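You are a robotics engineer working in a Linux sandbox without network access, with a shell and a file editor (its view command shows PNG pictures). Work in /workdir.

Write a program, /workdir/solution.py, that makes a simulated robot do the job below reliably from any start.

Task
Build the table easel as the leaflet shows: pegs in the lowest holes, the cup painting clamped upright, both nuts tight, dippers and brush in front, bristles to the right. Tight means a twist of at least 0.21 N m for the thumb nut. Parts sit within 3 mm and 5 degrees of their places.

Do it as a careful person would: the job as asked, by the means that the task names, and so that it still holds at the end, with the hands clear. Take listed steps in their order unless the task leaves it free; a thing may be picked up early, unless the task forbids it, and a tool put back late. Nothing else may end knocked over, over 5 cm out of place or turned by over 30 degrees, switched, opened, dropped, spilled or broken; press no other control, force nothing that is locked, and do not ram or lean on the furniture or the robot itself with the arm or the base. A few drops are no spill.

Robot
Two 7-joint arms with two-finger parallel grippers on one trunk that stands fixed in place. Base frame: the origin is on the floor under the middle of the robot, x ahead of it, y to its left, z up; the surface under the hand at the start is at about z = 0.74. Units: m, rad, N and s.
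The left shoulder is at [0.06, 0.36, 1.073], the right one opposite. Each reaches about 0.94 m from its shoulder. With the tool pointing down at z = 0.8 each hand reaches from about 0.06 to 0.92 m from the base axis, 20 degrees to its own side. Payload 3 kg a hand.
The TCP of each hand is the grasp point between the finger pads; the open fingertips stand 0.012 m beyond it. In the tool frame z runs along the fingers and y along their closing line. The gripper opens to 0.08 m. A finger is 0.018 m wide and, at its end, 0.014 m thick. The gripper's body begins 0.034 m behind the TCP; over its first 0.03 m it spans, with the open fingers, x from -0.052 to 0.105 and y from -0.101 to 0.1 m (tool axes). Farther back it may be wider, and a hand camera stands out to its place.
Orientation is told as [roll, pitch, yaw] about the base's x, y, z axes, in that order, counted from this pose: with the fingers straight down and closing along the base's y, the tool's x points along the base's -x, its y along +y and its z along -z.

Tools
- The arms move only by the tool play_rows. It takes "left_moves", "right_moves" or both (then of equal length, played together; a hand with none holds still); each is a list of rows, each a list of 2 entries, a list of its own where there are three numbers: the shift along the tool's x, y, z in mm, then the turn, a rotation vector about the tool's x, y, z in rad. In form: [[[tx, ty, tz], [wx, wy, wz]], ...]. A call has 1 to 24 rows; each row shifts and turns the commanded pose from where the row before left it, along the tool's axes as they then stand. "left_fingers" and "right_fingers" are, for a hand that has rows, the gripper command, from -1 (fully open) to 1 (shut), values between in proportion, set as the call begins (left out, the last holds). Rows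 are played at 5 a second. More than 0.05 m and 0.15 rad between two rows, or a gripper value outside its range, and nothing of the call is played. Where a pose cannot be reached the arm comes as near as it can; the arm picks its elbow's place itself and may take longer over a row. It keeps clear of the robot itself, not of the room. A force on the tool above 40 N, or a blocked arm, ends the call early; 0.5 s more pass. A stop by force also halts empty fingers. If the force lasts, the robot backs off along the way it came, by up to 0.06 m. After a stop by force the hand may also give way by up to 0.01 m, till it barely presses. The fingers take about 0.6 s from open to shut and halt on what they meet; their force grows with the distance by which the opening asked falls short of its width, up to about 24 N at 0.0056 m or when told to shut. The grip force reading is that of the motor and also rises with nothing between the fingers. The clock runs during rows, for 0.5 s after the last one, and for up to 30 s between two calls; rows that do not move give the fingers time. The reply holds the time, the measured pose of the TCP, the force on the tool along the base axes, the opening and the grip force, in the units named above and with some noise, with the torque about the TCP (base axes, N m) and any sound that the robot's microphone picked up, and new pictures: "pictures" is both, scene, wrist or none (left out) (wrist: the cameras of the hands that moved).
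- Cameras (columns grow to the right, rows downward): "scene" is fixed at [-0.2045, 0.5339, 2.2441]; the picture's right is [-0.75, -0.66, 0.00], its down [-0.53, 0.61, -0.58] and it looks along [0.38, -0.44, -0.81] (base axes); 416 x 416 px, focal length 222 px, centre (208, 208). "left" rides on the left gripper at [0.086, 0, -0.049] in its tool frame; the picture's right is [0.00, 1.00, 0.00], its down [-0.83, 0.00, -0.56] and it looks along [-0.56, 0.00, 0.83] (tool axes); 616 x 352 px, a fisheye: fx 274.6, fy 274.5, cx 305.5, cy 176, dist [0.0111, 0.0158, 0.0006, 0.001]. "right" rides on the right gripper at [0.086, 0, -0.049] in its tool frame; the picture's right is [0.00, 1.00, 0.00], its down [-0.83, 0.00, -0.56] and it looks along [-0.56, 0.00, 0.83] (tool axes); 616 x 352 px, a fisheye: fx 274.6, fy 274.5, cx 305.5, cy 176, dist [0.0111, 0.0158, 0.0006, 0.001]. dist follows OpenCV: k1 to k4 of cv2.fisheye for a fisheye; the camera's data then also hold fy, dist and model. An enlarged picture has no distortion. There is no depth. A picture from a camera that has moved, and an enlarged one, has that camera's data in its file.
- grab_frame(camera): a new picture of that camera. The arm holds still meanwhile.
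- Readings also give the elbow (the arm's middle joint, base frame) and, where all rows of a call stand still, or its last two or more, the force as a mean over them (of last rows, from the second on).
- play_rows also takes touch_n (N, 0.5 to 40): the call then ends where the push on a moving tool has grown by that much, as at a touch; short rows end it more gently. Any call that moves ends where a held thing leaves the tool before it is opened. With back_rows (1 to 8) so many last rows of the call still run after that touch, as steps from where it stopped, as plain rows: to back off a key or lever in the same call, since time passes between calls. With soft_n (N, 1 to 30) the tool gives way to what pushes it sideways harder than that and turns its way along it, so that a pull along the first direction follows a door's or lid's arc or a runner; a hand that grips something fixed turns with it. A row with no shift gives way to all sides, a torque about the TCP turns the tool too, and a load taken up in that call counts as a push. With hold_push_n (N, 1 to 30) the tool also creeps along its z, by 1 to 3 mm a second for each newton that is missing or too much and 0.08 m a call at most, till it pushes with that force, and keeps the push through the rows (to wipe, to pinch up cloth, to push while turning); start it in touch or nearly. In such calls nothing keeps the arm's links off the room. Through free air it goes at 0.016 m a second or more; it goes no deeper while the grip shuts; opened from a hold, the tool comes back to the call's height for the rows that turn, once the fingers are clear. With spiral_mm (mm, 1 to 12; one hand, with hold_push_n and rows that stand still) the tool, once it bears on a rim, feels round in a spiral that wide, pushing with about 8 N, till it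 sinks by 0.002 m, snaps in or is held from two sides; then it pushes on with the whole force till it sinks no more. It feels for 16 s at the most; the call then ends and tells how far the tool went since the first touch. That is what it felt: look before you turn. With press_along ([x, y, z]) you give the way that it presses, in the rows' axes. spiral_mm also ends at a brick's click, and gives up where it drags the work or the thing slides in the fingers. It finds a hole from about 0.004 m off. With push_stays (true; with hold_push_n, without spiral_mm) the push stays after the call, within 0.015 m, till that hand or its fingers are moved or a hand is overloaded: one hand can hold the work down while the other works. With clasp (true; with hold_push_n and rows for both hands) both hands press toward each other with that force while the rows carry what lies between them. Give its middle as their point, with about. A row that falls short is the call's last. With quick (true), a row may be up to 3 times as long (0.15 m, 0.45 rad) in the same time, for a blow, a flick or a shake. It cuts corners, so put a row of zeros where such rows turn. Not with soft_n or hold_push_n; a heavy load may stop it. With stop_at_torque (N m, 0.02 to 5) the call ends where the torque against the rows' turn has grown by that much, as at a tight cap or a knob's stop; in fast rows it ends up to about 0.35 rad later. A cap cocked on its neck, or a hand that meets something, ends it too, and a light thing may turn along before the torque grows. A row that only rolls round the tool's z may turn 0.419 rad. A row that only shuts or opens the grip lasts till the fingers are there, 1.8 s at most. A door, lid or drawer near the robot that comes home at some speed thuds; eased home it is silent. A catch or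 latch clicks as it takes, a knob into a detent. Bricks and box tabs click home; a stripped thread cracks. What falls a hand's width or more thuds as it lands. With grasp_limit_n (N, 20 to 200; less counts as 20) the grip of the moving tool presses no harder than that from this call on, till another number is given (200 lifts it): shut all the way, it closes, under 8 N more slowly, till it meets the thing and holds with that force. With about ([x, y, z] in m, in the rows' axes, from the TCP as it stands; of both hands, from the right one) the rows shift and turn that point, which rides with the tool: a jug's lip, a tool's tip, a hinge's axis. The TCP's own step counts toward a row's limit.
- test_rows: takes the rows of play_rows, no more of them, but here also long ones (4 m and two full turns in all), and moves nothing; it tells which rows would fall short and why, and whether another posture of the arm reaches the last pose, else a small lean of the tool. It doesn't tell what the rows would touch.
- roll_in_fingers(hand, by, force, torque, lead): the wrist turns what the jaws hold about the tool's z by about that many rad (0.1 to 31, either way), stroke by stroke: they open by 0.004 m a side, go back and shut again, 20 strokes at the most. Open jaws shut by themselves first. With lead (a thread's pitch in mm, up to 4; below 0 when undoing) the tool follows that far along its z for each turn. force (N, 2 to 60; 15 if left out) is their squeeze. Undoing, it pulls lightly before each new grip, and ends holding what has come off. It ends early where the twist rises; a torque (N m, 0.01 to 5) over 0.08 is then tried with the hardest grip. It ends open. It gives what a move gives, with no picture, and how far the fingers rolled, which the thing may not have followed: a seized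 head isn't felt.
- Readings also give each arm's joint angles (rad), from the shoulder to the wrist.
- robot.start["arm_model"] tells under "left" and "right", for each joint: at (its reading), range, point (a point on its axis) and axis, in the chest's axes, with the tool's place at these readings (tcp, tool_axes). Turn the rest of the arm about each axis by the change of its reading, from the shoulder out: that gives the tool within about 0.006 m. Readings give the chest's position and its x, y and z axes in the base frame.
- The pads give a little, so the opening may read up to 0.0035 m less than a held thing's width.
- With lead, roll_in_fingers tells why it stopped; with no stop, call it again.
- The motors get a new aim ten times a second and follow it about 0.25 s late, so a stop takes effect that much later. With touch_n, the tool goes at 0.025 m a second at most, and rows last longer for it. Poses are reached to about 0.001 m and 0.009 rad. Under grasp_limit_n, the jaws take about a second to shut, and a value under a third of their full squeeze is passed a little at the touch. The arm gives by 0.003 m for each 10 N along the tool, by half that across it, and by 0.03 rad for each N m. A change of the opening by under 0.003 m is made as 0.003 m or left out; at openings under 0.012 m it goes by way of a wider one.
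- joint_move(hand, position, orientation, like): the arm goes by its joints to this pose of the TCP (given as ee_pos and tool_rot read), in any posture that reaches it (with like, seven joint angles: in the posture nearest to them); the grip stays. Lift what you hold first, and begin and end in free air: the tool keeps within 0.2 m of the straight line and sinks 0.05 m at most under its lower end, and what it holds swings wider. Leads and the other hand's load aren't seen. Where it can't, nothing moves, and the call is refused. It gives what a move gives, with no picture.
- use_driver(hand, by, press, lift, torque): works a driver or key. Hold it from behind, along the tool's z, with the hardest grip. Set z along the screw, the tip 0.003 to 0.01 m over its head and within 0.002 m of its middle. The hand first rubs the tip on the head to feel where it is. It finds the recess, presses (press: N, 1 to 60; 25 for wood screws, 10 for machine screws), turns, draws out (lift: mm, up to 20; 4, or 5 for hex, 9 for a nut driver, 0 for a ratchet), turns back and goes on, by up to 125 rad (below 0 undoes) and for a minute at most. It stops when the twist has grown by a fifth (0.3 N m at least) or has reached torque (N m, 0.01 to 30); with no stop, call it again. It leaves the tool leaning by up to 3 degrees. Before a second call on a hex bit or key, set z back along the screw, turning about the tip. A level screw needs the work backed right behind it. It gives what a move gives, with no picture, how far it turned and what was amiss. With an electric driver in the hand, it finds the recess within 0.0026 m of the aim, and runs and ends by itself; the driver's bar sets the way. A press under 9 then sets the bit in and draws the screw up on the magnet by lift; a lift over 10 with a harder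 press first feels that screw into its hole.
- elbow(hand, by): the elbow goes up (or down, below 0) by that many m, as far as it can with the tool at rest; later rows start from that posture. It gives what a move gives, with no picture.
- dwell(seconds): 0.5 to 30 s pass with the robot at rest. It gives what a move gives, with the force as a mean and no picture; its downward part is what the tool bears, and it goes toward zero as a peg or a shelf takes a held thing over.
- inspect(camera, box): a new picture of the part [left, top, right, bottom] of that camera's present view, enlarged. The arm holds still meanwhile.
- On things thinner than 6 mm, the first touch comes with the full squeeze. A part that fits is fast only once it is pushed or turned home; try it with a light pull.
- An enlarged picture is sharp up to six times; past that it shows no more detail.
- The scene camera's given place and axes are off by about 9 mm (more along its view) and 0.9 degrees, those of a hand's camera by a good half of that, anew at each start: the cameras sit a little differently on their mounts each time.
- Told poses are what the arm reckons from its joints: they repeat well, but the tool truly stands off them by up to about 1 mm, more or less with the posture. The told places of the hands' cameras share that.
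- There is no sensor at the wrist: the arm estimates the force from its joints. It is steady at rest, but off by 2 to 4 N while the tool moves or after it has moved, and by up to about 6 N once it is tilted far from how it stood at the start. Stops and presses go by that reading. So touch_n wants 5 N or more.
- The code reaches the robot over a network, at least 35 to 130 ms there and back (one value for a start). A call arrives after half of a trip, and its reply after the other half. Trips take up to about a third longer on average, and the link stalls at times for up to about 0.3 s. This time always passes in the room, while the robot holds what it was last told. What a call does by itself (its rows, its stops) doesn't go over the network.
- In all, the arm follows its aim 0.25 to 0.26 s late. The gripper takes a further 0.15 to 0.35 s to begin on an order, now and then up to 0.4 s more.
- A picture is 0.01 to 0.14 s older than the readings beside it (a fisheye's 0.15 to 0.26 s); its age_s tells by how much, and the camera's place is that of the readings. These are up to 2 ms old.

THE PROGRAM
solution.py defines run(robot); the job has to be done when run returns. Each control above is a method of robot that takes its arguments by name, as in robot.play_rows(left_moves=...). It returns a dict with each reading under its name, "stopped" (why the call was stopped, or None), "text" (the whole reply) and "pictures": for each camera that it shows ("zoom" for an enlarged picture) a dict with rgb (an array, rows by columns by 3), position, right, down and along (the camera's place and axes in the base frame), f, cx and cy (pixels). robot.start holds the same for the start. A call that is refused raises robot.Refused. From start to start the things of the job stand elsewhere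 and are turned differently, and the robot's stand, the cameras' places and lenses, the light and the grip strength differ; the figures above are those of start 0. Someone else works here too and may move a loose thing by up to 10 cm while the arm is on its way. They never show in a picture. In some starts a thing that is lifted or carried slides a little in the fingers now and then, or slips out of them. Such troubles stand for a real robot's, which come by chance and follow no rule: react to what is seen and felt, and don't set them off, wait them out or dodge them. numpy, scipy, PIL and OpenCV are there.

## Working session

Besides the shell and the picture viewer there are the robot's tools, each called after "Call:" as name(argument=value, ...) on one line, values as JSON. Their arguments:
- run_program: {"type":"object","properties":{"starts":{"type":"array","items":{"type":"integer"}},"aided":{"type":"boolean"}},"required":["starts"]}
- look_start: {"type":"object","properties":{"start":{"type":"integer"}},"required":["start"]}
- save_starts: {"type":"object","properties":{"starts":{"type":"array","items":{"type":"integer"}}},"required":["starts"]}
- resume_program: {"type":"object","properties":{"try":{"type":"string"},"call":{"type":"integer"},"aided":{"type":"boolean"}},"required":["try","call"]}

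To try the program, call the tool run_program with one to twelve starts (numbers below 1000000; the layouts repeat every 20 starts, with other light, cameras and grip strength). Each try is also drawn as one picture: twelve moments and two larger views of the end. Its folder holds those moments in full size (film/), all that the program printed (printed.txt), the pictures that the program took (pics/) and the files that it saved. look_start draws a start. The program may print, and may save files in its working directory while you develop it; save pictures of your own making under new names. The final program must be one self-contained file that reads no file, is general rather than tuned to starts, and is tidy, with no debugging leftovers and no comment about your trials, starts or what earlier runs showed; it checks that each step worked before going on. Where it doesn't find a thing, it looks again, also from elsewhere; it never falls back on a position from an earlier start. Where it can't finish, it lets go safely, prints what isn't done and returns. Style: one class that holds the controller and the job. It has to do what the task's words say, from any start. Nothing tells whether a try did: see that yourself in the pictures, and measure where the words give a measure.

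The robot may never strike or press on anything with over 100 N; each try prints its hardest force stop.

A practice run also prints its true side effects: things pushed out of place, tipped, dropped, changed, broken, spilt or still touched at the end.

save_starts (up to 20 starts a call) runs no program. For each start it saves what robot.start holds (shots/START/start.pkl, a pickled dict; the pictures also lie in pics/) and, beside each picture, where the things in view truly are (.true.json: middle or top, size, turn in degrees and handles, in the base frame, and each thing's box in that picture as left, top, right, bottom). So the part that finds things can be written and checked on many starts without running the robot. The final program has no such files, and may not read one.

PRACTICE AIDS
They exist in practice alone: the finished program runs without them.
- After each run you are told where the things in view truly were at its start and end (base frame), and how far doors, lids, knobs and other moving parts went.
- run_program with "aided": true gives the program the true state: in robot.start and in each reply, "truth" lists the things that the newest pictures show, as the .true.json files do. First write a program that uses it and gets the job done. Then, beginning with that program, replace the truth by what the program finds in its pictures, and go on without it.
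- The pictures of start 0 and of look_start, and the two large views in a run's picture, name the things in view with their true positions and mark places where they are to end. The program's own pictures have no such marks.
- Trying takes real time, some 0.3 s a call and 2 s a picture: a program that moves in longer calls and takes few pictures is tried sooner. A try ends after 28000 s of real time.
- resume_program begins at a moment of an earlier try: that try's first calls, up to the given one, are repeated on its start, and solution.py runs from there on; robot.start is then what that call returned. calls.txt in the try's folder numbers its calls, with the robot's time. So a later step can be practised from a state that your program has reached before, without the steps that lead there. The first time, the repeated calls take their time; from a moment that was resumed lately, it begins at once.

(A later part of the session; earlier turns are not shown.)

```bash
cd /workdir; cat src/35_arm.py src/37_kinds.py
```

```text
# ---------------------------------------------------------------- the arm and its room

HANDS = ('left', 'right')
OTHER = {'left': 'right', 'right': 'left'}
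DOWN = spin(Y, 180)
OPEN = 80.0
HAND_BLOCKS = np.array([box(-21, 21, -102, 102, -60, -34), box(-30, 30, -102, 102, -106, -60),
                        box(-52, -20, -17, 17, -82, -46), box(20, 85, -6, 6, -100, -66),
                        box(-45, 45, -35, 35, -170, -105), box(-30, 30, -95, 95, -150, -106)])
CAMERA_MOUNT, CAMERA_BLOCKS = shift(90, 0, -65.5) @ spin(Y, -34), np.array([box(-13, 13, -13, 13, -13, 13)])
WRIST_BLOCKS = np.array([box(-46, 46, -46, 46, -90, 50), box(46, 136, -52, 52, -50, 48)])
FOREARM_BLOCKS = np.array([box(-60, 60, -60, 60, 100, 440), box(-55, 55, 30, 120, -55, 200)])


def finger_blocks(opening):
    return np.array([box(-half, half, side * opening / 2, side * (opening / 2 + thick), z0, z1) for side in (1, -1)
                     for half, thick, z0, z1 in ((9, 14, -8, 12), (10.5, 22, -20, -8), (10.5, 27, -34, -20))])


def frames(origins, x_axes, z_axes):
    poses = np.tile(np.eye(4), (len(origins), 1, 1))
    poses[:, :3] = np.stack([x_axes, np.cross(z_axes, x_axes), z_axes, origins], 2)
    return poses


def posture(arm, positions, directions):
    """How the arm stands, elbow up, with the tool at these positions and pointing in these directions."""
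    flange = positions - 207 * directions
    side = unit(np.cross(Z, flange - arm.shoulder))
    back = unit(np.cross(side, directions))
    wrist = flange + 88 * back
    span = np.linalg.norm(wrist - arm.shoulder, axis=1, keepdims=True)
    out = (wrist - arm.shoulder) / span
    ahead = (span ** 2 + 327 ** 2 - 393 ** 2) / (2 * span)
    elbow = arm.shoulder + ahead * out + np.sqrt(np.maximum(327 ** 2 - ahead ** 2, 0)) * np.cross(out, side)
    forearm = unit(wrist - elbow)
    bend = np.degrees(np.arctan2(-(forearm * back).sum(1), (forearm * directions).sum(1))) - 12
    return Record(side=side, back=back, span=span[:, 0], bend=bend, lean=np.abs((directions * side).sum(1)),
                  wrist=frames(flange, back, directions), forearm=frames(wrist, unit(np.cross(side, forearm)), -forearm))


def twist(arm, tools):
    """The last joint's angle in degrees, counted from the middle of its range."""
    back = posture(arm, tools[:, :3, 3], tools[:, :3, 2]).back
    turn = np.arctan2((back * tools[:, :3, 1]).sum(1), (back * tools[:, :3, 0]).sum(1))
    return wrapped(np.degrees(turn) - arm.middle)


def strain(arm, tools):
    """How awkward tool poses are for the arm: 0 at ease, 1 at the limit."""
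    stance = posture(arm, tools[:, :3, 3], tools[:, :3, 2])
    return np.max([(stance.span - 660) / 48, (330 - stance.span) / 60, (10 - stance.bend) / 30,
                   (stance.bend - 120) / 30, (stance.lean - 0.3) / 0.45, (np.abs(twist(arm, tools)) - 125) / 30,
                   (0.6 + tools[:, 2, 2]) / 0.4, np.zeros(len(tools))], 0)


def forward(arm, joints):
    """For rows of joint angles: the tool poses, and how each joint moves them (by 300 mm and rad)."""
    poses, lines = np.tile(np.eye(4), (len(joints), 1, 1)), []
    for point, axis, change in zip(arm.points, arm.axes, (joints - arm.joints).T):
        lines.append((poses[:, :3, :3] @ point + poses[:, :3, 3], poses[:, :3, :3] @ axis))
        turn = np.tile(np.eye(4), (len(joints), 1, 1))
        turn[:, :3, :3] = Rotation.from_rotvec(np.outer(change, axis)).as_matrix()
        poses = poses @ frame(point) @ turn @ frame(-point)
    poses = poses @ arm.first
    return poses, np.stack([np.hstack([np.cross(axis, poses[:, :3, 3] - point) / 300, axis]) for point, axis in lines], 2)


def joints_for(arm, tools):
    """The joint angles, elbow up, that put the tool at each of the poses."""
    out = tools[:, :3, 3] - 207 * tools[:, :3, 2] - arm.shoulder
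    joints = np.tile([0, 0.3, 0, 1.9, 0, 1.0, 0], (len(tools), 1))
    joints[:, 0] = np.arctan2(out[:, 1], out[:, 0]) * np.sign(arm.axes[0, 2])
    joints[:, 6] = np.radians(twist(arm, tools) + arm.middle) * arm.sense
    for _ in range(25):
        poses, gains = forward(arm, joints)
        turn = Rotation.from_matrix(tools[:, :3, :3] @ poses[:, :3, :3].swapaxes(1, 2)).as_rotvec()
        upright = -joints * (0, 0, 0.5, 0, 0.15, 0, 0)
        error = np.hstack([(tools - poses)[:, :3, 3] / 300, turn]) - (gains @ upright[..., None])[..., 0]
        change = upright + (np.linalg.pinv(gains) @ error[..., None])[..., 0]
        joints += change / np.maximum(1, np.abs(change).max(1, keepdims=True) / 0.3)
    return joints


def glide(start, end, step):
    """Poses from start to end, which differ in position only."""
    return np.linspace(start, end, int(np.linalg.norm(end - start) / step) + 2)


def rows_through(start, legs):
    """Rows for play_rows that lead from start through legs of (pose, longest step)."""
    rows = []
    for end, step in legs:
        turn = as_six(inverse(start) @ end)[3:]
        count = int(max(np.linalg.norm((end - start)[:3, 3]) / step, np.linalg.norm(turn) / 0.145)) + 1
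        stride = start[:3, :3].T @ (end - start)[:3, 3] / count
        rows += [[Rotation.from_rotvec(-turn * k / count).apply(stride).tolist(), (turn / count).tolist()]
                 for k in range(count)]
        start = end
    return rows


def solids(poses, blocks, margin=0.0):
    """Blocks placed at poses: for each its centre, its three axes and its half sizes."""
    poses = np.reshape(poses, (-1, 1, 4, 4))
    placed = np.empty((len(poses), len(blocks), 5, 3))
    placed[:, :, 1:4] = poses[..., :3, :3].swapaxes(-1, -2)
    placed[:, :, 0] = np.einsum('pbij,bi->pbj', placed[:, :, 1:4], blocks.mean(1)) + poses[..., :3, 3]
    placed[:, :, 4] = (blocks[:, 1] - blocks[:, 0]) / 2 + margin
    return placed


def arm_solids(arm, tools, margin=0.0):
    stance, inward = posture(arm, tools[:, :3, 3], tools[:, :3, 2]), np.diag([1, -np.sign(arm.middle), 1, 1])
    return np.hstack([solids(tools, HAND_BLOCKS, margin), solids(tools @ CAMERA_MOUNT, CAMERA_BLOCKS, margin),
                      solids(stance.wrist, WRIST_BLOCKS, margin), solids(stance.forearm @ inward, FOREARM_BLOCKS, margin)])


def clearance(moving, fixed, plenty=40.0):
    """For each set of moving solids, the least gap to the fixed ones (negative where they overlap)."""
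    def half_extent(items, axes):
        return np.einsum('nai,ni->na', np.abs(axes @ items[:, 1:4].swapaxes(1, 2)), items[:, 4])

    flat = moving.reshape(-1, 5, 3)
    apart = np.abs(flat[:, None, 0] - fixed[:, 0]) - half_extent(flat, np.eye(3))[:, None] - half_extent(fixed, np.eye(3))
    i, j = np.nonzero(apart.max(2) < plenty)
    a, b = flat[i], fixed[j]
    axes = np.hstack([a[:, 1:4], b[:, 1:4], unit(np.cross(a[:, 1:4, None], b[:, None, 1:4]) + 1e-6).reshape(-1, 9, 3)])
    gaps = np.abs(np.einsum('nai,ni->na', axes, b[:, 0] - a[:, 0])) - half_extent(a, axes) - half_extent(b, axes)
    least = np.full(len(flat), plenty)
    np.minimum.at(least, i, gaps.max(1))
    return least.reshape(moving.shape[:2]).min(1)


# ---------------------------------------------------------------- how each part is handled

def grips(points, width, yaws, pitches, depth=0.0, gaps=(6,), cost=0.0, rolls=(0,)):
    """Tool poses in a part's axes; of each list the first is liked best.
    depth: how far beyond the TCP the point lies; gaps: the play of each open finger."""
    return [Record(pose=shift(*point) @ spin(Z, yaw) @ spin(X, roll) @ spin(Y, -pitch) @ DOWN @ shift(z=-depth),
                   width=width, opening=width + 2 * gap, depth=depth,
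                   cost=cost + abs(pitch - pitches[0]) / 10 + abs(roll - rolls[0]) / 10 + gaps[0] - gap
                   + np.linalg.norm(np.subtract(point, points[0])) / 20)
            for point, yaw, pitch, roll, gap in itertools.product(points, yaws, pitches, rolls, gaps)]


def bar_grips(width, heights):
    return [grip for height in heights for grip in
            grips([(0, y, height) for y in (0, 15, -15, 28, -28)], width, (90, -90), (0, 10, -10, 20, -20),
                  gaps=(6, 3), cost=height - heights[0])]


def turns(axis, step):
    return [spin(axis, degrees) for degrees in range(0, 360, step)]


def pair(x, y, z):
    return [(x, y, z), (x, -y, z)]


def kind(model, holds, joints, alike=(np.eye(4),), draw=20 * Z, leans=(0,), short=np.eye(4), press=7.0):
    """joints: the points where it meets what carries it; alike: turns that leave it the same;
    draw: its way out of where it lies; leans: by how many degrees the fingers may be askew when they take it;
    short: where it is let go, counted from its seat; press: the force that seats it."""
    return Record(model=model, grips=holds, joints=np.array(joints, float), alike=np.array(alike), draw=draw,
                  leans=leans, short=short, press=press)


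KINDS = {
    'foot': kind(FOOT, grips([(-30, 0, 21)], 47, (0, 180), (0, 10, -10, 20, -20), gaps=(7,))
                 + grips([(19.5, 40, 17), (19.5, -40, 17)], 63, (90, -90), (0, 10, -10, 20, -20), cost=3),
                 pair(35, 100, 31)),
    'upright': kind(UPRIGHT, grips([(0, 0, 200)], 24, (0,), (45, 40, 50, 35, 55), gaps=(8,)),
                    pair(-8, 12, 0) + pair(8, 12, 0), turns(Z, 180), 36 * Z, press=20),
    'peg': kind(PEG, grips([(-18, 0, 0)], 14, (0,), (22, 20, 24), depth=6), pair(18, 3, 0), turns(X, 5), -23 * X,
                short=shift(3) @ spin(Y, -4) @ shift(-17), press=0),
    'ledge': kind(LEDGE, bar_grips(54, (16, 25.5)), pair(11, 100, 0), draw=30 * Z),
    'painting': kind(PAINTING, grips([(0, y, 123) for y in (0, 15, -15, 30, -30)], 4, (90, -90),
                                     (0, 10, -10, 20, -20), depth=5, gaps=(8,)),
                     pair(0, 88, 0), draw=32 * Z, leans=range(-20, 21, 4)),
    'clamp': kind(CLAMP, bar_grips(49, (15, 25)), pair(8.5, 100, 0)),
    'rail': kind(RAIL, bar_grips(24, (14.5,)), pair(0, 100, 0), turns(Z, 180)),
    'washer': kind(WASHER, grips([(0, 0, 1.5)], 22, (0,), (10, 0, 20, 30), depth=8), [(0, 0, 0)], turns(Z, 15)),
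    'nut': kind(NUT, grips([(0, 0, 11)], 28, (0,), (0,), depth=5), [(0, 0, 0)], turns(Z, 15)),
    'dipper': kind(DIPPER, grips([(0, 0, 25)], 36, (0,), (20, 15, 25, 30), depth=5, gaps=(5, 3)),
                   pair(-13, 13, 0) + pair(13, 13, 0), turns(Z, 15)),
    'brush': kind(BRUSH, grips([(0, y, 0) for y in (-5, 10, -20)], 9, (90, -90), (0,), depth=7, gaps=(5,),
                               rolls=(0, 24, -24, 27, -27)), [(0, 72, 0), (0, -45, 0), (0, -110, 0)]),
}


def step(name, on, seat, entry, holder=None, loose=None):
    """on: the parts that carry it; seat: its place on them; entry: from there to where it first meets them;
    holder: its place in a holder of the tray; loose: roughly where on the tray to search for it."""
    return Record(name=name, kind=KINDS[name.split()[-1]], on=on, seat=shift(*seat), entry=entry,
                  holder=holder, loose=loose)


UPRIGHTS = ('right upright', 'left upright')
LEAFLET = [
    step('foot', (), (0, 0, 0), 4 * Z),
    step('right upright', ('foot',), (35, -100, 4), 26 * Z, holder=shift(-10, 560, 4)),
    step('left upright', ('foot',), (35, 100, 4), 26 * Z, holder=shift(-10, 660, 4)),
    step('right peg', ('right upright',), (-8, 0, 45), -6 * X, holder=shift(-84, 100, 16) @ spin(Y, -3)),
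    step('left peg', ('left upright',), (-8, 0, 45), -6 * X, holder=shift(-84, 40, 16) @ spin(Y, -3)),
    step('ledge', UPRIGHTS, (-11, 0, 52), 191 * Z, loose=(-220, 590)),
    step('painting', ('ledge',), (-6, 0, 14), 8 * Z, holder=shift(0, 0, 0)),
    step('clamp', UPRIGHTS, (-8.5, 0, 190), 53 * Z, loose=(-150, 590)),
    step('rail', UPRIGHTS, (0, 0, 215), 28 * Z, loose=(-100, 590)),
    step('right washer', ('right upright',), (0, 0, 227), 16 * Z, holder=shift(-85, -30, 10)),
    step('left washer', ('left upright',), (0, 0, 227), 16 * Z, holder=shift(-85, -90, 10)),
    step('right nut', ('right upright',), (0, 0, 230), 13 * Z, loose=(-170, 70)),
    step('left nut', ('left upright',), (0, 0, 230), 13 * Z, loose=(-170, 70)),
    step('right dipper', ('foot',), (-30, -40, 6), 12 * Z, loose=(-170, -60)),
    step('left dipper', ('foot',), (-30, 40, 6), 12 * Z, loose=(-170, -60)),
    step('brush', ('foot',), (-67, 0, 38.5), 5 * Z, holder=shift(-250, 10, 16.5)),
]
ROOM_BLOCKS = np.array([box(-420, 600, -700, 1300, -60, -11), box(60, 600, 100, 1000, -11, 130),
                        box(100, 600, 350, 1000, 0, 330), box(-1000, 600, 900, 1000, -60, 900)])
```

```bash
cd /workdir; cat src/50_builder.py
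```

```text
# ---------------------------------------------------------------- the job

MAT_HEIGHT, TABLE_HEIGHT = 752.0, 740.0
HOVER = 55.0
CAMERA_DOUBT, MODEL_DOUBT = spread(0.8, 0.2), spread(0.1, 0.05)
STILL = [[0, 0, 0], [0, 0, 0]]


def settled(pose):
    """The pose of a part, put right down on the mat or the table if it nearly lies so."""
    for height in (MAT_HEIGHT, TABLE_HEIGHT):
        if abs(pose[2, 3] - height) < 3 and angle(pose[:3, 2], Z) < 2.5:
            return levelled(pose, height)
    return pose


class EaselBuilder:
    """Finds the kit with the hand cameras and builds the easel in the leaflet's order.
    Whatever goes wrong in a step is raised as RuntimeError, and the step is tried afresh."""

    def __init__(self, robot):
        self.robot = robot
        self.readings = dict(robot.start)
        self.arms = {hand: self.describe_arm(hand) for hand in HANDS}
        self.parts = {item.name: Record(**vars(item), pose=None, base=None, done=False) for item in LEAFLET}
        self.tray = None

    def describe_arm(self, hand):
        model, picture = self.readings['arm_model'][hand], self.readings['pictures'][hand]
        sense = -np.sign(np.dot(model['axis'][6], model['tool_axes'][2]))
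        points = 1000 * np.add(model['point'], self.readings['chest position'])
        shoulder = points[1]
        return Record(points=points, axes=unit(np.array(model['axis'])), joints=np.array(model['at']), sense=sense,
                      first=self.told(hand), shoulder=shoulder, middle=sense * np.degrees(np.mean(model['range'][6])),
                      lens=inverse(self.told(hand)) @ self.told_camera(picture), picture=picture,
                      park=frame(shoulder + (400, 0, 30)) @ DOWN,
                      aim=self.told(hand), lens_error=np.eye(4), tilt=np.eye(3), held=None, grip=None)

    # ------------------------------------------------------------ readings and plain moves

    def call(self, control, **arguments):
        try:
            reply = getattr(self.robot, control)(**arguments)
        except self.robot.Refused as refusal:
            raise RuntimeError(f'{control} was refused: {refusal}') from refusal
        self.readings.update(reply)
        return reply

    def told(self, hand):
        turn = Rotation.from_euler('xyz', self.readings[f'{hand}_tool_rot']).as_matrix()
        return frame(1000 * np.array(self.readings[f'{hand}_ee_pos']), turn) @ DOWN

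    @staticmethod
    def told_camera(picture):
        axes = Rotation.from_matrix(np.c_[picture['right'], picture['down'], picture['along']])
        return frame(1000 * np.array(picture['position']), axes.as_matrix())

    def tool(self, hand):
        told = self.told(hand)
        return frame(told[:3, 3], self.arms[hand].tilt @ told[:3, :3])

    def opening(self, hand):
        return 1000 * self.readings[f'{hand}_width']

    def force(self, hand):
        return np.array(self.readings[f'{hand}_contact_force'])

    def play(self, hand, legs, **options):
        """Moves through legs of (pose, longest step); tells why it was stopped, or None."""
        arm = self.arms[hand]
        legs = [(frame(pose[:3, 3], arm.tilt.T @ pose[:3, :3]), stride) for pose, stride in legs]
        rows = rows_through(arm.aim, legs)
        for first in range(0, len(rows), 24):
            stopped = self.call('play_rows', **{f'{hand}_moves': rows[first:first + 24]}, **options)['stopped']
            if stopped:
                arm.aim = self.told(hand)
                return stopped
        arm.aim = legs[-1][0]
        return None

    def move(self, hand, poses, stride=45.0, **options):
        """A move on which nothing should be met."""
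        self.arrive(hand, poses[-1], self.play(hand, [(pose, stride) for pose in (*poses, poses[-1])], **options))

    def slide(self, hand, legs, **options):
        """Like play, but by legs of (shift from where the tool truly stands, longest step)."""
        arm = self.arms[hand]
        start = frame(arm.aim[:3, 3], arm.tilt @ arm.aim[:3, :3])
        return self.play(hand, [(moved(start, by), stride) for by, stride in legs], **options)

    def arrive(self, hand, goal, stopped):
        short = np.linalg.norm((self.tool(hand) - goal)[:3, 3])
        if stopped or short > 1.5:
            self.arms[hand].aim = self.told(hand)
        if stopped or short > 6:
            raise RuntimeError(f'the {hand} hand did not get there ({stopped or "it fell short"})')

    @staticmethod
    def fingers(hand, opening):
        return {f'{hand}_fingers': float(np.clip(1 - 2 * opening / OPEN, -1, 1))}

    def set_fingers(self, hand, opening):
        self.call('play_rows', **{f'{hand}_moves': [STILL]}, **self.fingers(hand, opening))

    # ------------------------------------------------------------ where things are

    def base_pose(self, base):
        return np.eye(4) if base is None else self.tool(base) if base in HANDS else self.place(base)

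    def place(self, name):
        return self.base_pose(self.parts[name].base) @ self.parts[name].pose

    def set_place(self, name, pose, base):
        """base: the hand or the part that it moves with, or None."""
        self.parts[name].base, self.parts[name].pose = base, inverse(self.base_pose(base)) @ pose

    def bodies(self, without=()):
        """Pose and blocks of the tray and of every part whose place is known."""
        known = [(self.place(name), part.kind.model.blocks) for name, part in self.parts.items()
                 if part.pose is not None and name not in without]
        return known + ([] if self.tray is None else [(self.tray, TRAY.blocks)])

    def obstacles(self, without=(), arm_of=None):
        room = (shift(900, -300, MAT_HEIGHT) if self.tray is None else self.tray, ROOM_BLOCKS)
        found = [solids(*body)[0] for body in [room, *self.bodies(without)]]
        if arm_of:
            tool = self.tool(arm_of)[None]
            found += [arm_solids(self.arms[arm_of], tool, 20)[0], solids(tool, finger_blocks(self.opening(arm_of)), 10)[0]]
        return np.vstack(found)

    # ------------------------------------------------------------ finding a way

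    def free_room(self, hand, tools, fixed):
        """The least gap of the arm, its fingers and its load at each of the tool poses."""
        arm = self.arms[hand]
        moving = [arm_solids(arm, tools), solids(tools, finger_blocks(self.opening(hand) if arm.held else OPEN))]
        if arm.held:
            part = self.parts[arm.held]
            moving.append(solids(tools @ part.pose, part.kind.model.blocks))
        return clearance(np.hstack(moving), fixed)

    def ways(self, hand, goal):
        """Poses to pass, and chains of their numbers from the tool (0) to the goal (1), the shortest first.
        A chain's first and last legs are straight, the others go by the joints."""
        arm, poses, chains = self.arms[hand], [self.tool(hand), goal], [(0, 0, 1, 1)]
        for height in range(820, 1400, 50):
            first = len(poses)
            poses += [moved(pose, max(height - pose[2, 3], 0) * Z + pull * unit((arm.shoulder - pose[:3, 3]) * (1, 1, 0)))
                      for pose in (poses[0], goal) for pull in (0, 70, 160)]
            poses.append(moved(arm.park, (height - arm.park[2, 3]) * Z))
            for up, down in itertools.product((0, first, first + 1, first + 2), (1, first + 3, first + 4, first + 5)):
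                chains += [(0, up, down, 1), (0, up, first + 6, down, 1)]
        poses = np.array(poses)
        return poses, sorted(set(chains), key=lambda chain: 25 * len(set(chain)) + np.linalg.norm(
            np.diff(poses[list(chain), :3, 3], axis=0), axis=1).sum())

    def route(self, hand, goal):
        """The poses and joint angles of the shortest free chain to the goal, or None."""
        arm, fixed = self.arms[hand], self.obstacles([self.arms[hand].held], OTHER[hand])
        poses, chains = self.ways(hand, goal)
        joints, room = joints_for(arm, poses), self.free_room(hand, poses, fixed)
        most_strain = max(1.05, strain(arm, poses[:2]).max() + 0.05)
        usable = (strain(arm, poses) < most_strain) & ((room > 10) | (np.arange(len(poses)) < 2))

        @functools.cache
        def spare(start, end, straight):
            """The least room on a leg; near the ends of the way it need be no more than there."""
            if straight:
                tools = glide(poses[start], poses[end], 12)
            else:
                tools = forward(arm, glide(joints[start], joints[end], 0.03))[0]
                if tools[:, 2, 3].min() < min(poses[[start, end], 2, 3]) - 30:
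                    return 0.0
            if strain(arm, tools).max() > most_strain:
                return 0.0
            from_ends = np.linalg.norm(tools[:, None, :3, 3] - poses[:2, :3, 3], axis=2)
            gaps = self.free_room(hand, tools, fixed)
            return np.where(gaps < (room[:2] - 1 + from_ends / 8).min(1), gaps, np.maximum(gaps, 25)).min()

        for wanted, chain in itertools.product((25, 10), chains):
            if usable[list(chain)].all() and all(spare(*leg, k in (0, len(chain) - 2)) >= wanted
                                                 for k, leg in enumerate(zip(chain, chain[1:])) if leg[0] != leg[1]):
                return poses[list(chain)], joints[list(chain)]
        return None

    def follow(self, hand, poses, joints):
        arm = self.arms[hand]
        if not np.allclose(poses[0], poses[1]):
            self.move(hand, [poses[1]], 30)
        for pose, angles in zip(poses[2:-1], joints[2:-1]):
            turn = Rotation.from_matrix(arm.tilt.T @ (pose @ DOWN)[:3, :3]).as_euler('xyz')
            reply = self.call('joint_move', hand=hand, position=list(pose[:3, 3] / 1000), orientation=list(turn),
                              like=list(angles))
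            arm.aim = self.told(hand)
            self.arrive(hand, pose, reply['stopped'])
        if not np.allclose(poses[-2], poses[-1]):
            self.move(hand, [poses[-1]], 30)

    def travel(self, hand, goal):
        """Goes to a pose through free air; the other hand makes way if it has to."""
        other = OTHER[hand]
        near = self.free_room(hand, goal[None], arm_solids(self.arms[other], self.tool(other)[None], 20)[0])[0] < 10
        way = None if near and not self.arms[other].held else self.route(hand, goal)
        if way is None and not self.arms[other].held and not self.parked(other):
            aside = self.route(other, self.arms[other].park)
            if aside:
                self.follow(other, *aside)
            way = self.route(hand, goal)
        if way is None:
            raise RuntimeError(f'no free way for the {hand} hand')
        self.follow(hand, *way)
        if not self.arms[hand].held and self.opening(hand) < OPEN - 4:
            self.set_fingers(hand, OPEN)

    def parked(self, hand):
        return np.linalg.norm((self.tool(hand) - self.arms[hand].park)[:3, 3]) < 20

    # ------------------------------------------------------------ looking

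    def view_of(self, hand, picture):
        arm, tool = self.arms[hand], self.tool(hand)
        mount = inverse(self.told(hand)) @ self.told_camera(picture)
        image = cv2.GaussianBlur(np.sqrt(np.asarray(picture['rgb'], np.float32) / 255), (0, 0), 0.7)
        return Record(image=image, camera=tool @ mount @ arm.lens_error, f=picture['f'], dist=picture.get('dist'),
                      centre=np.array([picture['cx'], picture['cy']]) - 0.5, grain=0.015,
                      hand=(tool, finger_blocks(self.opening(hand)) + [[-2], [2]]),
                      other=(self.tool(OTHER[hand]), np.vstack([HAND_BLOCKS, finger_blocks(self.opening(OTHER[hand]))])))

    def snap(self, hand, points=None):
        """A picture; given points, one that is enlarged round them."""
        if points is not None:
            whole = self.view_of(hand, self.arms[hand].picture)
            lens = self.tool(hand) @ self.arms[hand].lens @ self.arms[hand].lens_error
            pixels, size = project(whole, carry(inverse(lens), points)), np.array(whole.image.shape[1::-1])
            low, high = np.clip([pixels.min(0), pixels.max(0)], 0, size)
            half = np.minimum(np.maximum((high - low) / 2 + 8, 50), size / 2)
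            if half.max() < 220:
                middle = np.clip((low + high) / 2, half, size - half)
                reply = self.call('inspect', camera=hand, box=[int(edge) for edge in (*(middle - half), *(middle + half))])
                return self.view_of(hand, reply['pictures']['zoom'])
        return self.view_of(hand, self.call('grab_frame', camera=hand)['pictures'][hand])

    def sees(self, hand, points):
        arm = self.arms[hand]
        whole = self.view_of(hand, arm.picture)
        return in_picture(whole, project(whole, carry(inverse(self.tool(hand) @ arm.lens), points))).all()

    def viewpoints(self, hand, points, distances, elevations, without=(), room=20):
        """Reachable, free tool poses whose camera is aimed at the points, and the share of them that each sees."""
        arm, middle = self.arms[hand], points.mean(0)
        tools = np.array([frame(middle) @ spin(Z, yaw) @ spin(Y, elevation) @ frame(turn=np.c_[Y, Z, X])
                          @ shift(z=-distance) @ inverse(arm.lens)
                          for yaw, elevation, distance in itertools.product(range(0, 360, 15), elevations, distances)])
        tools = tools[strain(arm, tools) < 0.8]
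        tools = tools[self.free_room(hand, tools, self.obstacles([arm.held], self.busy(OTHER[hand]))) >= room]
        screens = self.bodies(without)
        if self.busy(OTHER[hand]):
            screens.append((self.tool(OTHER[hand]), np.vstack([HAND_BLOCKS, finger_blocks(self.opening(OTHER[hand]))])))
        eyes = np.repeat((tools @ arm.lens)[:, :3, 3], len(points), 0)
        targets = np.tile(points, (len(tools), 1))
        blocked = np.any([hidden(carry(inverse(pose), targets), carry(inverse(pose), eyes), blocks)
                          for pose, blocks in screens], 0)
        return tools, 1 - blocked.reshape(len(tools), len(points)).mean(1)

    def busy(self, hand):
        return hand if self.arms[hand].held else None

    def look(self, hand, points, distances=(260, 330), elevations=(45, 60, 75), without=(), margin=0.0,
             doubt=9 * np.eye(3), unlike=()):
        """Goes where the camera sees the points well, and so that least of the doubt about them is left."""
        arm, middle = self.arms[hand], points.mean(0)
        tools, seen = self.viewpoints(hand, points, distances, elevations, without)
        if not len(tools):
            raise RuntimeError(f'the {hand} camera finds no place to look from')
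        left = np.sqrt(np.trace(left_after(doubt, (tools @ arm.lens)[:, :3, 3], middle), axis1=1, axis2=2))
        cost = (10 * (1 - seen) + 8 * np.log(left) + strain(arm, tools)
                + np.abs(twist(arm, tools) - twist(arm, self.tool(hand)[None])) / 120
                + np.linalg.norm((tools - self.tool(hand))[:, :3, 3], axis=1) / 400)
        for view in unlike:
            cost += 8 * (unit(middle - (tools @ arm.lens)[:, :3, 3]) @ unit(middle - view.camera[:3, 3]) > 0.95)
        self.travel(hand, tools[np.argmin(cost)])
        return self.snap(hand, around(points, margin))

    def extent(self, name, margin=0.0):
        return carry(self.place(name), corners(self.parts[name].kind.model.bounds + [[-margin], [margin]]))

    def observe(self, names, doubt, view):
        """Corrects the places of parts from a view, which is allowed a small error of its own.
        doubt: their joint covariance. Gives the parts that were seen and the doubt that is left."""
        places, seen = [self.place(name) for name in names], set()
        information = np.linalg.inv(block_diag(doubt, CAMERA_DOUBT))
        evidence = np.zeros(len(information))
        for i, (name, place) in enumerate(zip(names, places)):
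            own = slice(6 * i, 6 * i + 6)
            found = fit(self.parts[name].kind.model, place, [view], doubt[own, own] + spread(1.2, 0.4),
                        [view.other, *self.bodies([name])])
            if found.score < 0.55:
                continue
            seen.add(name)
            camera = inverse(place) @ view.camera
            size = np.linalg.norm(found.points.std(0))
            depth = np.r_[(0.003 + 0.25 / size) * (camera[:3, 3] - found.points.mean(0)), 0, 0, 0]
            blur = np.linalg.inv(9 * np.eye(6) + found.information @ (np.outer(depth, depth) + MODEL_DOUBT))
            link = np.zeros((6, len(information)))
            link[:, own], link[:, -6:] = np.eye(6), adjoint(camera)
            information += link.T @ blur @ found.information @ link
            evidence += link.T @ blur @ found.evidence
        doubt = np.linalg.inv(information)
        for name, place, change in zip(names, places, (doubt @ evidence).reshape(-1, 6)):
            self.set_place(name, place @ nudge(change), self.parts[name].base)
        return seen, doubt[:-6, :-6]

    def detect(self, model, rests, yaws, view, centre, reach, doubt, cover=()):
        """The best fit of a model anywhere within reach of centre."""
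        guesses = [guess for rest in rests for guess in search(model, rest, yaws, view, centre, reach)]
        return sorted((fit(model, guess, [view], doubt, cover) for guess in guesses), key=lambda found: -found.score)

    # ------------------------------------------------------------ getting to know the place

    def calibrate(self, hand):
        """Finds how the camera sits on the hand, and the hand's tilt, from views of the foot."""
        arm, sights = self.arms[hand], []
        tools, _ = self.viewpoints(hand, self.extent('foot'), (290,), (35, 50, 65, 80), ['foot'], room=40)
        chosen = [int(np.argmin(np.linalg.norm(tools - self.tool(hand), axis=(1, 2))))]
        while len(chosen) < 6:
            apart = np.linalg.norm(tools[:, None, :3, :3] - tools[chosen, :3, :3], axis=(2, 3))
            chosen.append(int(np.argmax(apart.min(1))))
        tools = tools[chosen]
        order = np.argsort(twist(arm, tools) * np.sign(arm.middle))
        for tool in tools[order[::-1]]:
            self.travel(hand, tool)
            view = self.snap(hand, self.extent('foot', 15))
            found = fit(FOOT, self.place('foot'), [view], spread(10, 1.5), [view.other])
            if found.score > 0.62:
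                sights.append((self.told(hand), inverse(view.camera) @ found.pose))
        if len(sights) < 5:
            raise RuntimeError(f'the {hand} camera did not see the foot often enough')
        rough = levelled(self.place('foot'), MAT_HEIGHT)
        usual = np.r_[sizes(6, 0.8), sizes((30, 30, 1.5), (0.05, 0.05, 5)), np.full(3, 0.007)]

        def misfit(errors):
            tilt = Rotation.from_rotvec(errors[12:]).as_matrix()
            return np.hstack([as_six(inverse(rough @ nudge(errors[6:12])) @ frame(told[:3, 3], tilt @ told[:3, :3])
                                     @ arm.lens @ nudge(errors[:6]) @ sight) / sizes(0.3, 0.08)
                              for told, sight in sights] + [errors / usual])

        solution = least_squares(misfit, np.zeros(15), x_scale=usual, loss='soft_l1', f_scale=2)
        if np.abs(solution.fun[:-15]).max() > 8:
            raise RuntimeError(f'the views of the {hand} camera disagree')
        arm.lens_error, arm.tilt = nudge(solution.x[:6]), Rotation.from_rotvec(solution.x[12:]).as_matrix()
        self.set_place('foot', rough @ nudge(solution.x[6:12]), None)
        return solution

    def find_tray(self, views):
        best = max((found for view in views for found in
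                    self.detect(TRAY, [shift(z=MAT_HEIGHT)], range(-15, 16), view, np.array([870.0, -280, 0]),
                                (130, 220), spread(8, 1.5))), key=lambda found: found.score)
        if best.score < 0.55:
            raise RuntimeError('the mat was not found')
        self.set_tray(best.pose)

    def set_tray(self, pose):
        self.tray = levelled(pose, MAT_HEIGHT)
        for name, part in self.parts.items():
            if part.holder is not None:
                self.set_place(name, self.tray @ part.holder, None)

    def find_loose(self, name, view, centre, reach):
        """Searches a view for a part that lies on the mat, on the table or across the mat's edge."""
        part = self.parts[name]
        yaws = range(0, 360 // len(part.kind.alike), 3) if len(part.kind.alike) < 3 else [0]
        model, finds = part.kind.model, []
        fixed = np.vstack([solids(*body)[0] for body in self.bodies([name])[:-1]])
        doubt = spread((5, 5, 3), (8, 3, 2)) if len(yaws) > 1 else spread((2, 2, 1.5), 1)
        tipped = [shift(z=MAT_HEIGHT - 2) @ spin(Y, tip) for tip in (-20, -10, 10, 20) if len(yaws) > 1]
        for rests in ([shift(z=MAT_HEIGHT)], [shift(z=TABLE_HEIGHT), *tipped]):
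            more = self.detect(model, rests, yaws, view, centre, reach, doubt, [view.other])
            if len(part.kind.alike) == 1:
                more += [fit(model, found.pose @ spin(Z, 180), [view], doubt, [view.other]) for found in more[:2]]
            finds += [found for found in more
                      if found.score > 0.5 and clearance(solids(found.pose, model.blocks), fixed)[0] > -9]
            if any(found.score > 0.75 for found in finds):
                break
        if not finds:
            raise RuntimeError(f'the {name} was not found')
        self.set_place(name, settled(max(finds, key=lambda found: found.score).pose), None)

    def seek(self, name):
        """Looks round the place where a part was last known to be."""
        model = self.parts[name].kind.model
        centre = np.r_[self.place(name)[:2, 3], MAT_HEIGHT]
        radius = 120 + np.abs(model.bounds[:, :2]).max()
        area = centre + corners(box(-radius, radius, -radius, radius, 0, 0))
        view = self.look('left' if centre[1] > 0 else 'right', area, (380,), (65, 75), self.parts)
        self.find_loose(name, view, centre, 130)

    def survey(self):
        first = {hand: self.view_of(hand, self.readings['pictures'][hand]) for hand in HANDS}
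        self.find_tray([first['right']])
        self.find_loose('foot', first['left'], carry(self.tray, (-150, 280, 0)), (200, 260))
        for hand in ('right', 'left'):
            self.calibrate(hand)
        small = self.look('right', carry(self.tray, corners(box(-285, 35, -130, 150, 0, 0))), (380,), (55, 65), self.parts)
        self.find_tray([small])
        view = self.snap('right', carry(self.tray, corners(box(-230, -110, -130, 150, 0, 30))))
        for name in ('right nut', 'left nut', 'right dipper', 'left dipper'):
            self.find_loose(name, view, carry(self.tray, (*self.parts[name].loose, 0)), 110)
        view = self.look('left', carry(self.tray, corners(box(-360, -40, 430, 800, 0, 0))), (380,), (65, 75), self.parts)
        for name in ('ledge', 'clamp', 'rail'):
            self.find_loose(name, view, carry(self.tray, (*self.parts[name].loose, 0)), 160)
        self.set_tray(fit(TRAY, self.tray, [small, view], spread((2, 2, 0.5), (0.05, 0.05, 0.5))).pose)
#MORE#


def run(robot):
    EaselBuilder(robot).run()
```

```bash
cd /workdir; cat src/60_plan.py src/62_handle.py; cat dev/tail.py dev/build.sh dev/l.sh dev/x.py
```

```text
    # ------------------------------------------------------------ choosing a grip

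    def effort(self, hand, runs, opening, fixed):
        """The cost of each run of tool poses: infinite where it is out of reach or has no room."""
        arm, length = self.arms[hand], runs.shape[1]
        worst = strain(arm, runs.reshape(-1, 4, 4)).reshape(-1, length).max(1)
        cost, reached = np.full(len(runs), np.inf), worst <= 1
        if reached.any():
            tools = runs[reached].reshape(-1, 4, 4)
            room = np.minimum(clearance(arm_solids(arm, tools), fixed, 14),
                              5 * clearance(solids(tools, finger_blocks(opening)), fixed, 3)).reshape(-1, length).min(1)
            cost[reached] = np.where(room > 2, 6 * worst[reached] ** 2 + (14 - room) ** 2 / 12, np.inf)
        return cost

    def taking(self, hand, name, grip, place, fixed):
        """The cost of taking a part with a grip, the tool's pose for it, and the like turn of the part that it holds."""
        sort = self.parts[name].kind
        askew = np.array([shift(z=grip.depth) @ spin(X, lean) @ shift(z=-grip.depth) for lean in sort.leans])
        tools = ((place @ sort.alike @ grip.pose)[:, None] @ askew).reshape(-1, 4, 4)
        runs = np.stack([tools, tools @ shift(z=-25), tools @ shift(z=-HOVER), moved(tools, self.way_out(name, place))], 1)
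        cost = self.effort(hand, runs, grip.opening, fixed) + np.tile(np.abs(sort.leans) / 2, len(sort.alike))
        cost += np.abs(twist(self.arms[hand], tools) + self.arms[hand].middle) / 200
        return cost.min(), tools[np.argmin(cost)], sort.alike[np.argmin(cost) // len(askew)]

    def giving(self, hand, name, grip, goal, entry, fixed):
        """The cost of setting a part at its goal with a grip, and which of its like turns is best for that."""
        alike = self.parts[name].kind.alike
        tools, away = goal @ alike @ grip.pose, goal[:3, :3] @ (entry + 25 * unit(entry))
        runs = np.stack([moved(tools, share * away) for share in (0, 0.25, 0.5, 1)], 1)
        cost = self.effort(hand, runs, grip.opening, fixed)
        cost += np.abs(twist(self.arms[hand], tools) + self.arms[hand].middle) / 200
        return cost.min(), alike[np.argmin(cost)]

    def way_out(self, name, place):
        return place[:3, :3] @ self.parts[name].kind.draw

    def plan(self, name, place, goal, entry):
        """The best hand and grip to take a part from a place to a goal, or None."""
        sort, fixed = self.parts[name].kind, self.obstacles([name])
        best = Record(cost=np.inf)
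        for hand, grip in itertools.product(HANDS, sorted(sort.grips, key=lambda grip: grip.cost)):
            if grip.cost < best.cost:
                cost, tool, like = self.taking(hand, name, grip, place, fixed)
                if grip.cost + cost < best.cost:
                    more, turn = self.giving(hand, name, grip, goal, entry, fixed)
                    if grip.cost + cost + more < best.cost:
                        best = Record(cost=grip.cost + cost + more, hand=hand, grip=grip, tool=tool, like=like, turn=turn)
        return best if best.cost < np.inf else None

    def seat(self, name):
        """Where a part belongs, from where the parts that carry it now are."""
        part = self.parts[name]
        if len(part.on) == 1:
            return self.place(part.on[0]) @ part.seat
        feet, tops = (np.array([carry(self.place(post), height * Z) for post in part.on]) for height in (0, 215))
        up = unit(tops.mean(0) - feet.mean(0))
        return frames([feet.mean(0)], [unit(np.cross(tops[1] - tops[0], up))], [up])[0] @ part.seat

    def rehearse(self, site):
        """The cost of the whole job with the foot at a site."""
        kept, total = {name: (part.pose, part.base) for name, part in self.parts.items()}, 0.0
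        for name, part in self.parts.items():
            goal = self.seat(name) if part.on else site
            plan = self.plan(name, self.place(name), goal @ part.kind.short, part.entry)
            total += plan.cost if plan else 100 if part.loose is None else 25
            self.set_place(name, goal, None)
        for name, part in self.parts.items():
            part.pose, part.base = kept[name]
        return total

    def choose_site(self):
        """The free place on the mat where the arms can build the easel most easily."""
        others = np.vstack([solids(*body)[0] for body in self.bodies(['foot'])[:-1]]
                           + [solids(self.tray, TRAY.blocks[1:])[0]])
        sites = [self.tray @ shift(-215, y) @ spin(Z, yaw) for y in range(270, 390, 20) for yaw in (0, 15, 30)]
        room = clearance(solids(np.array(sites), FOOT.blocks), others, 25)
        costs = [self.rehearse(site) + (25 - gap) / 3 if gap > 5 else np.inf for site, gap in zip(sites, room)]
        if min(costs) == np.inf:
            raise RuntimeError('there is no room to build the easel')
        return sites[np.argmin(costs)]

    # ------------------------------------------------------------ taking and setting down

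    def take(self, name, plan):
        hand, grip, arm, part = plan.hand, plan.grip, self.arms[plan.hand], self.parts[name]
        way_out = self.way_out(name, self.place(name))
        self.set_place(name, self.place(name) @ plan.like, part.base)
        on_part = inverse(self.place(name)) @ plan.tool
        self.travel(hand, plan.tool @ shift(z=-HOVER))
        resting = spread((2.5, 2.5, 0.7), (1, 1, 1.5), inverse(plan.like))
        if not self.observe([name], resting, self.snap(hand, self.extent(name, 12)))[0]:
            raise RuntimeError(f'the {name} is not where it was')
        tool = self.place(name) @ on_part
        self.move(hand, [tool @ shift(z=-30)], 15, **self.fingers(hand, grip.opening))
        if self.play(hand, [(tool, 4), (tool, 4)], touch_n=7):
            self.move(hand, [self.tool(hand) @ shift(z=-HOVER)], 15)
            raise RuntimeError(f'the fingers met something beside the {name}')
        self.set_fingers(hand, 0)
        if not -4.5 < self.opening(hand) - grip.width < 2.5:
            self.set_fingers(hand, grip.opening)
            self.move(hand, [tool @ shift(z=-HOVER)], 15)
            raise RuntimeError(f'the {name} is not between the fingers')
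        off = as_six(inverse(self.tool(hand)) @ self.place(name) @ grip.pose)
        arm.held, arm.grip = name, grip
        part.base, part.pose = hand, nudge(off * (1, 0, 1, 0, 1, 0)) @ inverse(grip.pose)
        self.move(hand, [moved(tool, way_out)], 4)

    def gap_doubt(self, names, doubt, points):
        """The doubt (3 x 3) about where points of the first part are, counted from the nearest of the others."""
        places, total = [self.place(name) for name in names], 0
        for point in points:
            link = np.zeros((3, len(names), 6))
            nearest = 1 + np.argmin([np.linalg.norm(place[:3, 3] - point) for place in places[1:]])
            for i, sign in ((0, 1), (nearest, -1)):
                link[:, i] = sign * adjoint(moved(places[i], -point))[:3]
            total = total + link.reshape(3, -1) @ doubt @ link.reshape(3, -1).T
        return total / len(points)

    def sight(self, name, goal):
        """Looks at a held part and at what is to carry it in the same pictures, till it is sure how they lie."""
        part, names = self.parts[name], [name, *self.parts[name].on]
        doubt = block_diag(spread((2, 0.7, 2), (0.2, 2, 0.4), inverse(part.pose)),
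                           *(spread((1.5, 1.5, 0.5), (0.1, 0.1, 0.5) if other == 'foot' else (0.6, 0.6, 0.15)) for other in part.on))
        joints, way = carry(self.place(name), part.kind.joints), unit(goal[:3, :3] @ part.entry)
        points, views, seen = np.vstack([joints, carry(goal, part.kind.joints)]), [], set()
        if self.sees(part.base, points):
            seen, doubt = self.observe(names, doubt, self.snap(part.base, around(points, 30)))
        for _ in range(4):
            gap = self.gap_doubt(names, doubt, joints)
            if len(seen) == len(names) and np.trace(gap) - 0.8 * way @ gap @ way < (0.5 + 0.15 * len(views)) ** 2:
                return
            views.append(self.look(OTHER[part.base], points, (170, 240, 320, 400), (15, 30, 45, 60), names, 45, gap, views))
            more, doubt = self.observe(names, doubt, views[-1])
            seen |= more
        if len(seen) < len(names):
            raise RuntimeError(f'the {min(set(names) - seen)} is not where it should be')

    def put(self, name, turn, site=None):
        part = self.parts[name]
        hand, sort = part.base, part.kind
        arm, length = self.arms[hand], np.linalg.norm(part.entry)

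        def goal_at(height):
            return (self.seat(name) @ sort.short if site is None else site) @ frame(height * unit(part.entry)) @ turn

        def way_to(height):
            return carry(goal_at(height) - self.place(name), sort.joints.mean(0))

        def height():
            return way_to(0) @ (way_to(0) - way_to(1))

        self.travel(hand, goal_at(length + 25) @ inverse(part.pose))
        self.move(hand, [goal_at(length + 10) @ inverse(part.pose)], 5)
        if site is None:
            self.sight(name, goal_at(length))
        self.move(hand, [goal_at(length + 8) @ inverse(part.pose)], 3)
        self.slide(hand, [(way_to(length + 4), 2)] * 2)
        inside, free = max(length - 5, 0) if sort.press else 0, self.force(hand)
        stopped = self.slide(hand, [(way_to(inside), 1)], touch_n=6)
        if not stopped and sort.press:
            self.slide(hand, [(way_to(min(inside, 3)), 4.5), (way_to(-2 - 0.3 * sort.press), 1)], touch_n=sort.press)
        if height() > 2:
            left = height()
            self.slide(hand, [(way_to(length + 10), 4)])
            raise RuntimeError(f'the {name} stopped {left:.0f} mm short')
        self.ease(hand, unit(way_to(1) - way_to(0)), free)
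        self.set_fingers(hand, arm.grip.opening)
        clear = way_to(length + 25)
        self.set_place(name, self.place(name) @ inverse(turn), 'foot' if site is None else None)
        arm.held = None
        self.slide(hand, [(clear, 10)])
        arm.aim = self.told(hand)

    def ease(self, hand, back, free):
        """Backs off till the force on the tool is about what it was in free air."""
        for _ in range(3):
            push = (self.force(hand) - free) @ back
            if push < 4:
                return
            self.slide(hand, [(0.3 * push * back, 2)] * 2)

    def push_home(self, name, nearest):
        """Pushes a peg to its seat with the tips of the shut fingers."""
        seat, fixed = self.seat(name), self.obstacles([name])
        end = seat @ shift(PEG.bounds[0, 0])
        tools = np.array([end @ spin(Z, yaw) @ spin(Y, -pitch) @ DOWN @ shift(9, 0, -12)
                          for yaw in (0, 10, -10) for pitch in (35, 30, 40)])
        runs = np.stack([moved(tools, -back * seat[:3, 0]) for back in (0, 20)], 1)
        costs = {hand: self.effort(hand, runs, 0, fixed) + np.arange(len(tools)) / 3 + 8 * (hand != nearest) for hand in HANDS}
        hand = min(HANDS, key=lambda hand: costs[hand].min())
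        home, before = runs[np.argmin(costs[hand])]
        self.travel(hand, moved(before, 45 * Z))
        self.set_fingers(hand, 0)
        self.move(hand, [before], 10)
        self.play(hand, [(moved(home, seat[:3, 0]), 1.5)] * 2, touch_n=12)
        self.move(hand, [before, moved(before, 45 * Z)], 10)

    def install(self, name, site=None):
        part = self.parts[name]
        plan = self.plan(name, self.place(name), self.seat(name) @ part.kind.short if site is None else site, part.entry)
        self.take(name, plan)
        self.put(name, plan.turn, site)
        if part.kind.model is PEG:
            self.push_home(name, plan.hand)
            self.set_place(name, self.seat(name), 'foot')
        view = self.look(plan.hand, carry(self.place(name), part.kind.joints), margin=70)
        self.observe([name], spread(2, 1) if part.on else spread((2, 2, 0.5), (0.1, 0.1, 1)), view)


# ======================================================== development only
import pickle, os, glob, traceback
np.set_printoptions(precision=2, suppress=True, linewidth=200)
DEV = Record(calls=0, n=0, t0=time.time(), quiet=False)
def show(T): return f"{T[:3,3]} {Rotation.from_matrix(T[:3,:3]).as_euler('xyz',degrees=True)}"
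def log(*a): print(f'[{DEV.calls}]', *a)
class Proxy:
    def __init__(s, robot): s.r = robot; s.start = robot.start; s.Refused = robot.Refused
    def __getattr__(s, k):
        def f(**kw):
            r = getattr(s.r, k)(**kw); DEV.calls += 1
            for l in r['text'].split('\n'):
                if l and not l.startswith(('left_','right_','time_s','chest','left joints','right joints','taken','every row')) and 'times; it has' not in l: log('   >>', k, l[:300])
            if r.get('stopped'): log('   STOP', r['stopped'][:200])
            return r
        return f
_snap = EaselBuilder.snap
def snap(self, hand, points=None):
    v = _snap(self, hand, points); v.n = DEV.n; DEV.n += 1
    d = dict(vars(v)); d['image'] = (v.image * 255).round().astype(np.uint8); d['fits'] = []; d['call'] = DEV.calls
    v.dump = d; pickle.dump(d, open(f'v{v.n:03d}.pkl', 'wb'))
    return v
EaselBuilder.snap = snap
_fit = fit
def fit(model, guess, views, doubt, cover=(), search=True):
    r = _fit(model, guess, views, doubt, cover, search)
    name = [k for k, m in globals().items() if m is model][0]
    for v in views:
        if hasattr(v, 'dump'):
            v.dump['fits'].append(dict(name=name, guess=guess, pose=r.pose, score=r.score, doubt=doubt, cover=list(cover), count=len(r.points)))
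            pickle.dump(v.dump, open(f'v{v.n:03d}.pkl', 'wb'))
            if not DEV.quiet: log(f'   fit v{v.n} {name} score {r.score:.2f} n {len(r.points)} change', as_six(inverse(guess) @ r.pose) * [1, 1, 1, 57.3, 57.3, 57.3])
    return r
def wrap(name, before=None, after=None):
    f = getattr(EaselBuilder, name, None)
    if f is None: return
    def g(self, *a, **k):
        if before: before(self, *a, **k)
        r = f(self, *a, **k)
        if after: after(self, r, *a, **k)
        return r
    setattr(EaselBuilder, name, g)
def save(self, tag):
    d = {k: v for k, v in vars(self).items() if k != 'robot'}
    pickle.dump((d, DEV.calls, DEV.n), open(f'state_{DEV.calls:04d}.pkl', 'wb'))
    log(f'=== STATE {tag} robot time {self.readings["time_s"]} real {time.time() - DEV.t0:.0f}')
def restore(robot, runid, call):
    self = EaselBuilder.__new__(EaselBuilder)
    d, DEV.calls, DEV.n = pickle.load(open(glob.glob(f'/workdir/runs/{runid}*/state_{call:04d}.pkl')[0], 'rb'))
    vars(self).update(d); self.robot = Proxy(robot); self.readings.update(robot.start)
    for item in LEAFLET: vars(self.parts[item.name]).update(vars(item))
    return self
def quiet(v): DEV.quiet = v
wrap('detect', lambda s, *a, **k: quiet(True), lambda s, r, *a, **k: (quiet(False), log('   detect', np.array([f.score for f in r[:6]]))))
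wrap('calibrate', None, lambda s, r, h: log('calib', h, r.x[:3], r.x[3:6] * 1000, 'tilt', r.x[12:] * 1000, 'foot', show(s.place('foot')), 'res', np.abs(r.fun[:-15]).reshape(-1, 6).max(0)))
wrap('find_loose', None, lambda s, r, n, *a, **k: log('found', n, show(s.place(n))))
wrap('find_tray', None, lambda s, r, *a: log('tray', show(s.tray)))
wrap('observe', None, lambda s, r, n, d, v: [log('   obs', k, show(s.place(k))) for k in n])
wrap('gap_doubt', None, lambda s, r, n, d, p: log('   gap', np.sqrt(np.diag(r)), 'off', as_six(inverse(s.seat(n[0])) @ s.place(n[0]))[:3]))
def ori(p,yaw=0,pitch=0,roll=0): return frame(p)@spin(Z,yaw)@spin(X,roll)@spin(Y,-pitch)@DOWN
_play = EaselBuilder.play
def play(self, hand, legs, **o):
    r = _play(self, hand, legs, **o)
    if legs[-1][1] < 16:
        d = as_six(inverse(legs[-1][0]) @ self.tool(hand))
        log(f'   play {hand} {o} to', legs[-1][0][:3, 3], 'err', (self.tool(hand) - legs[-1][0])[:3, 3], d[3:] * 1000, 'F', np.array(self.readings[hand + '_contact_force']), f'w {self.opening(hand):.1f}')
    return r
EaselBuilder.play = play
wrap('set_fingers', None, lambda s, r, h, o: log('   fingers', h, o, s.opening(h), s.readings[h + '_grasp_force'], 'F', np.array(s.readings[h + '_contact_force'])))
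wrap('take', lambda s, n, p: log('TAKE', n, p.hand, f'{p.cost:.1f}', show(p.tool @ DOWN), 'opening', p.grip.opening))
wrap('put', lambda s, n, *a, **k: log('PUT', n))
wrap('choose_site', None, lambda s, r: log('site', show(inverse(s.tray) @ r), show(r)))
wrap('install', None, lambda s, r, n, *a, **k: (log('  off seat', as_six(inverse(s.seat(n)) @ s.place(n)) * [1, 1, 1, 57.3, 57.3, 57.3]) if s.parts[n].on else 0, save(s, n)))
def swivel(b, hand):
    arm = b.arms[hand]; t = b.told(hand); st = posture(arm, t[None, :3, 3], t[None, :3, 2])
    e = np.array(b.readings[hand + '_elbow']) * 1000
    return f"{hand} tcp {t[:3,3].round()} tw {twist(arm, t[None])[0]:.0f} lean {st.lean[0]:.2f} elbow {e.round()} side {(e - arm.shoulder) @ st.side[0]:.0f} q {np.array(b.readings[hand + '_joint angles'])} t {b.readings['time_s']}"
wrap('follow', None, lambda s, r, h, p, j: log('   went', [tuple(x) for x in p[1:-1, :3, 3].round().astype(int).tolist()], swivel(s, h), 'dq', np.abs(np.array(s.readings[h + '_joint angles']) - j[-1]).max().round(2)))
def steps(robot, runid, call, names, prep=None):
    if runid: b = restore(robot, runid, call)
    else:
        b = EaselBuilder(Proxy(robot)); b.survey(); b.site = b.choose_site(); save(b, 'survey')
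    if prep: prep(b)
    try:
        for n in names: b.install(n, b.site if n == 'foot' else None)
    except Exception:
        log(traceback.format_exc()[-900:]); save(b, 'crash')
    return b
_slide = EaselBuilder.slide
def slide(self, hand, legs, **o):
    p = self.tool(hand)[:3, 3].copy(); EaselBuilder.play = _play
    try: r = _slide(self, hand, legs, **o)
    finally: EaselBuilder.play = play
    log(f'   slide {hand} {o} by', legs[-1][0], 'left', p + legs[-1][0] - self.tool(hand)[:3, 3], 'F', np.array(self.readings[hand + '_contact_force']), f'w {self.opening(hand):.1f}')
    return r
EaselBuilder.slide = slide
#!/bin/bash
# build.sh            -> clean final file;  build.sh X.py -> with dev tail and X.py
cd /workdir
python3 - "$@" <<'P'
import glob,sys
parts={f:open(f).read() for f in sorted(glob.glob('src/*.py'))}
more=''.join(v for f,v in parts.items() if f.startswith('src/6'))
s=''.join(v for f,v in parts.items() if not f.startswith('src/6')).replace('#MORE#\n',more)
import re
s=re.sub(r'\n+(# -{60,} )',r'\n\n\n\1',s)
if len(sys.argv)>1: s+=open('dev/tail.py').read()+open('dev/'+sys.argv[1]).read()
open('solution.py','w').write(s); compile(s,'solution.py','exec')
P
#!/bin/bash
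# last run's log, short
d=$(ls -d /workdir/runs/${1:-*}*/ | tail -1); grep -v -E "${2:-NOTHING}" $d/printed.txt | grep -v '>> play_rows stopped' | sed -E 's/ elbow .* t ([0-9.]+) dq/ t \1 dq/; s/went .* (left|right) tcp/went \1/; s/the force on the tool changed by.*/touch/' | cut -c1-${3:-200}
def run(robot):
    steps(robot,'023',180,['ledge', 'painting'], lambda b: b.seek('ledge'))
```

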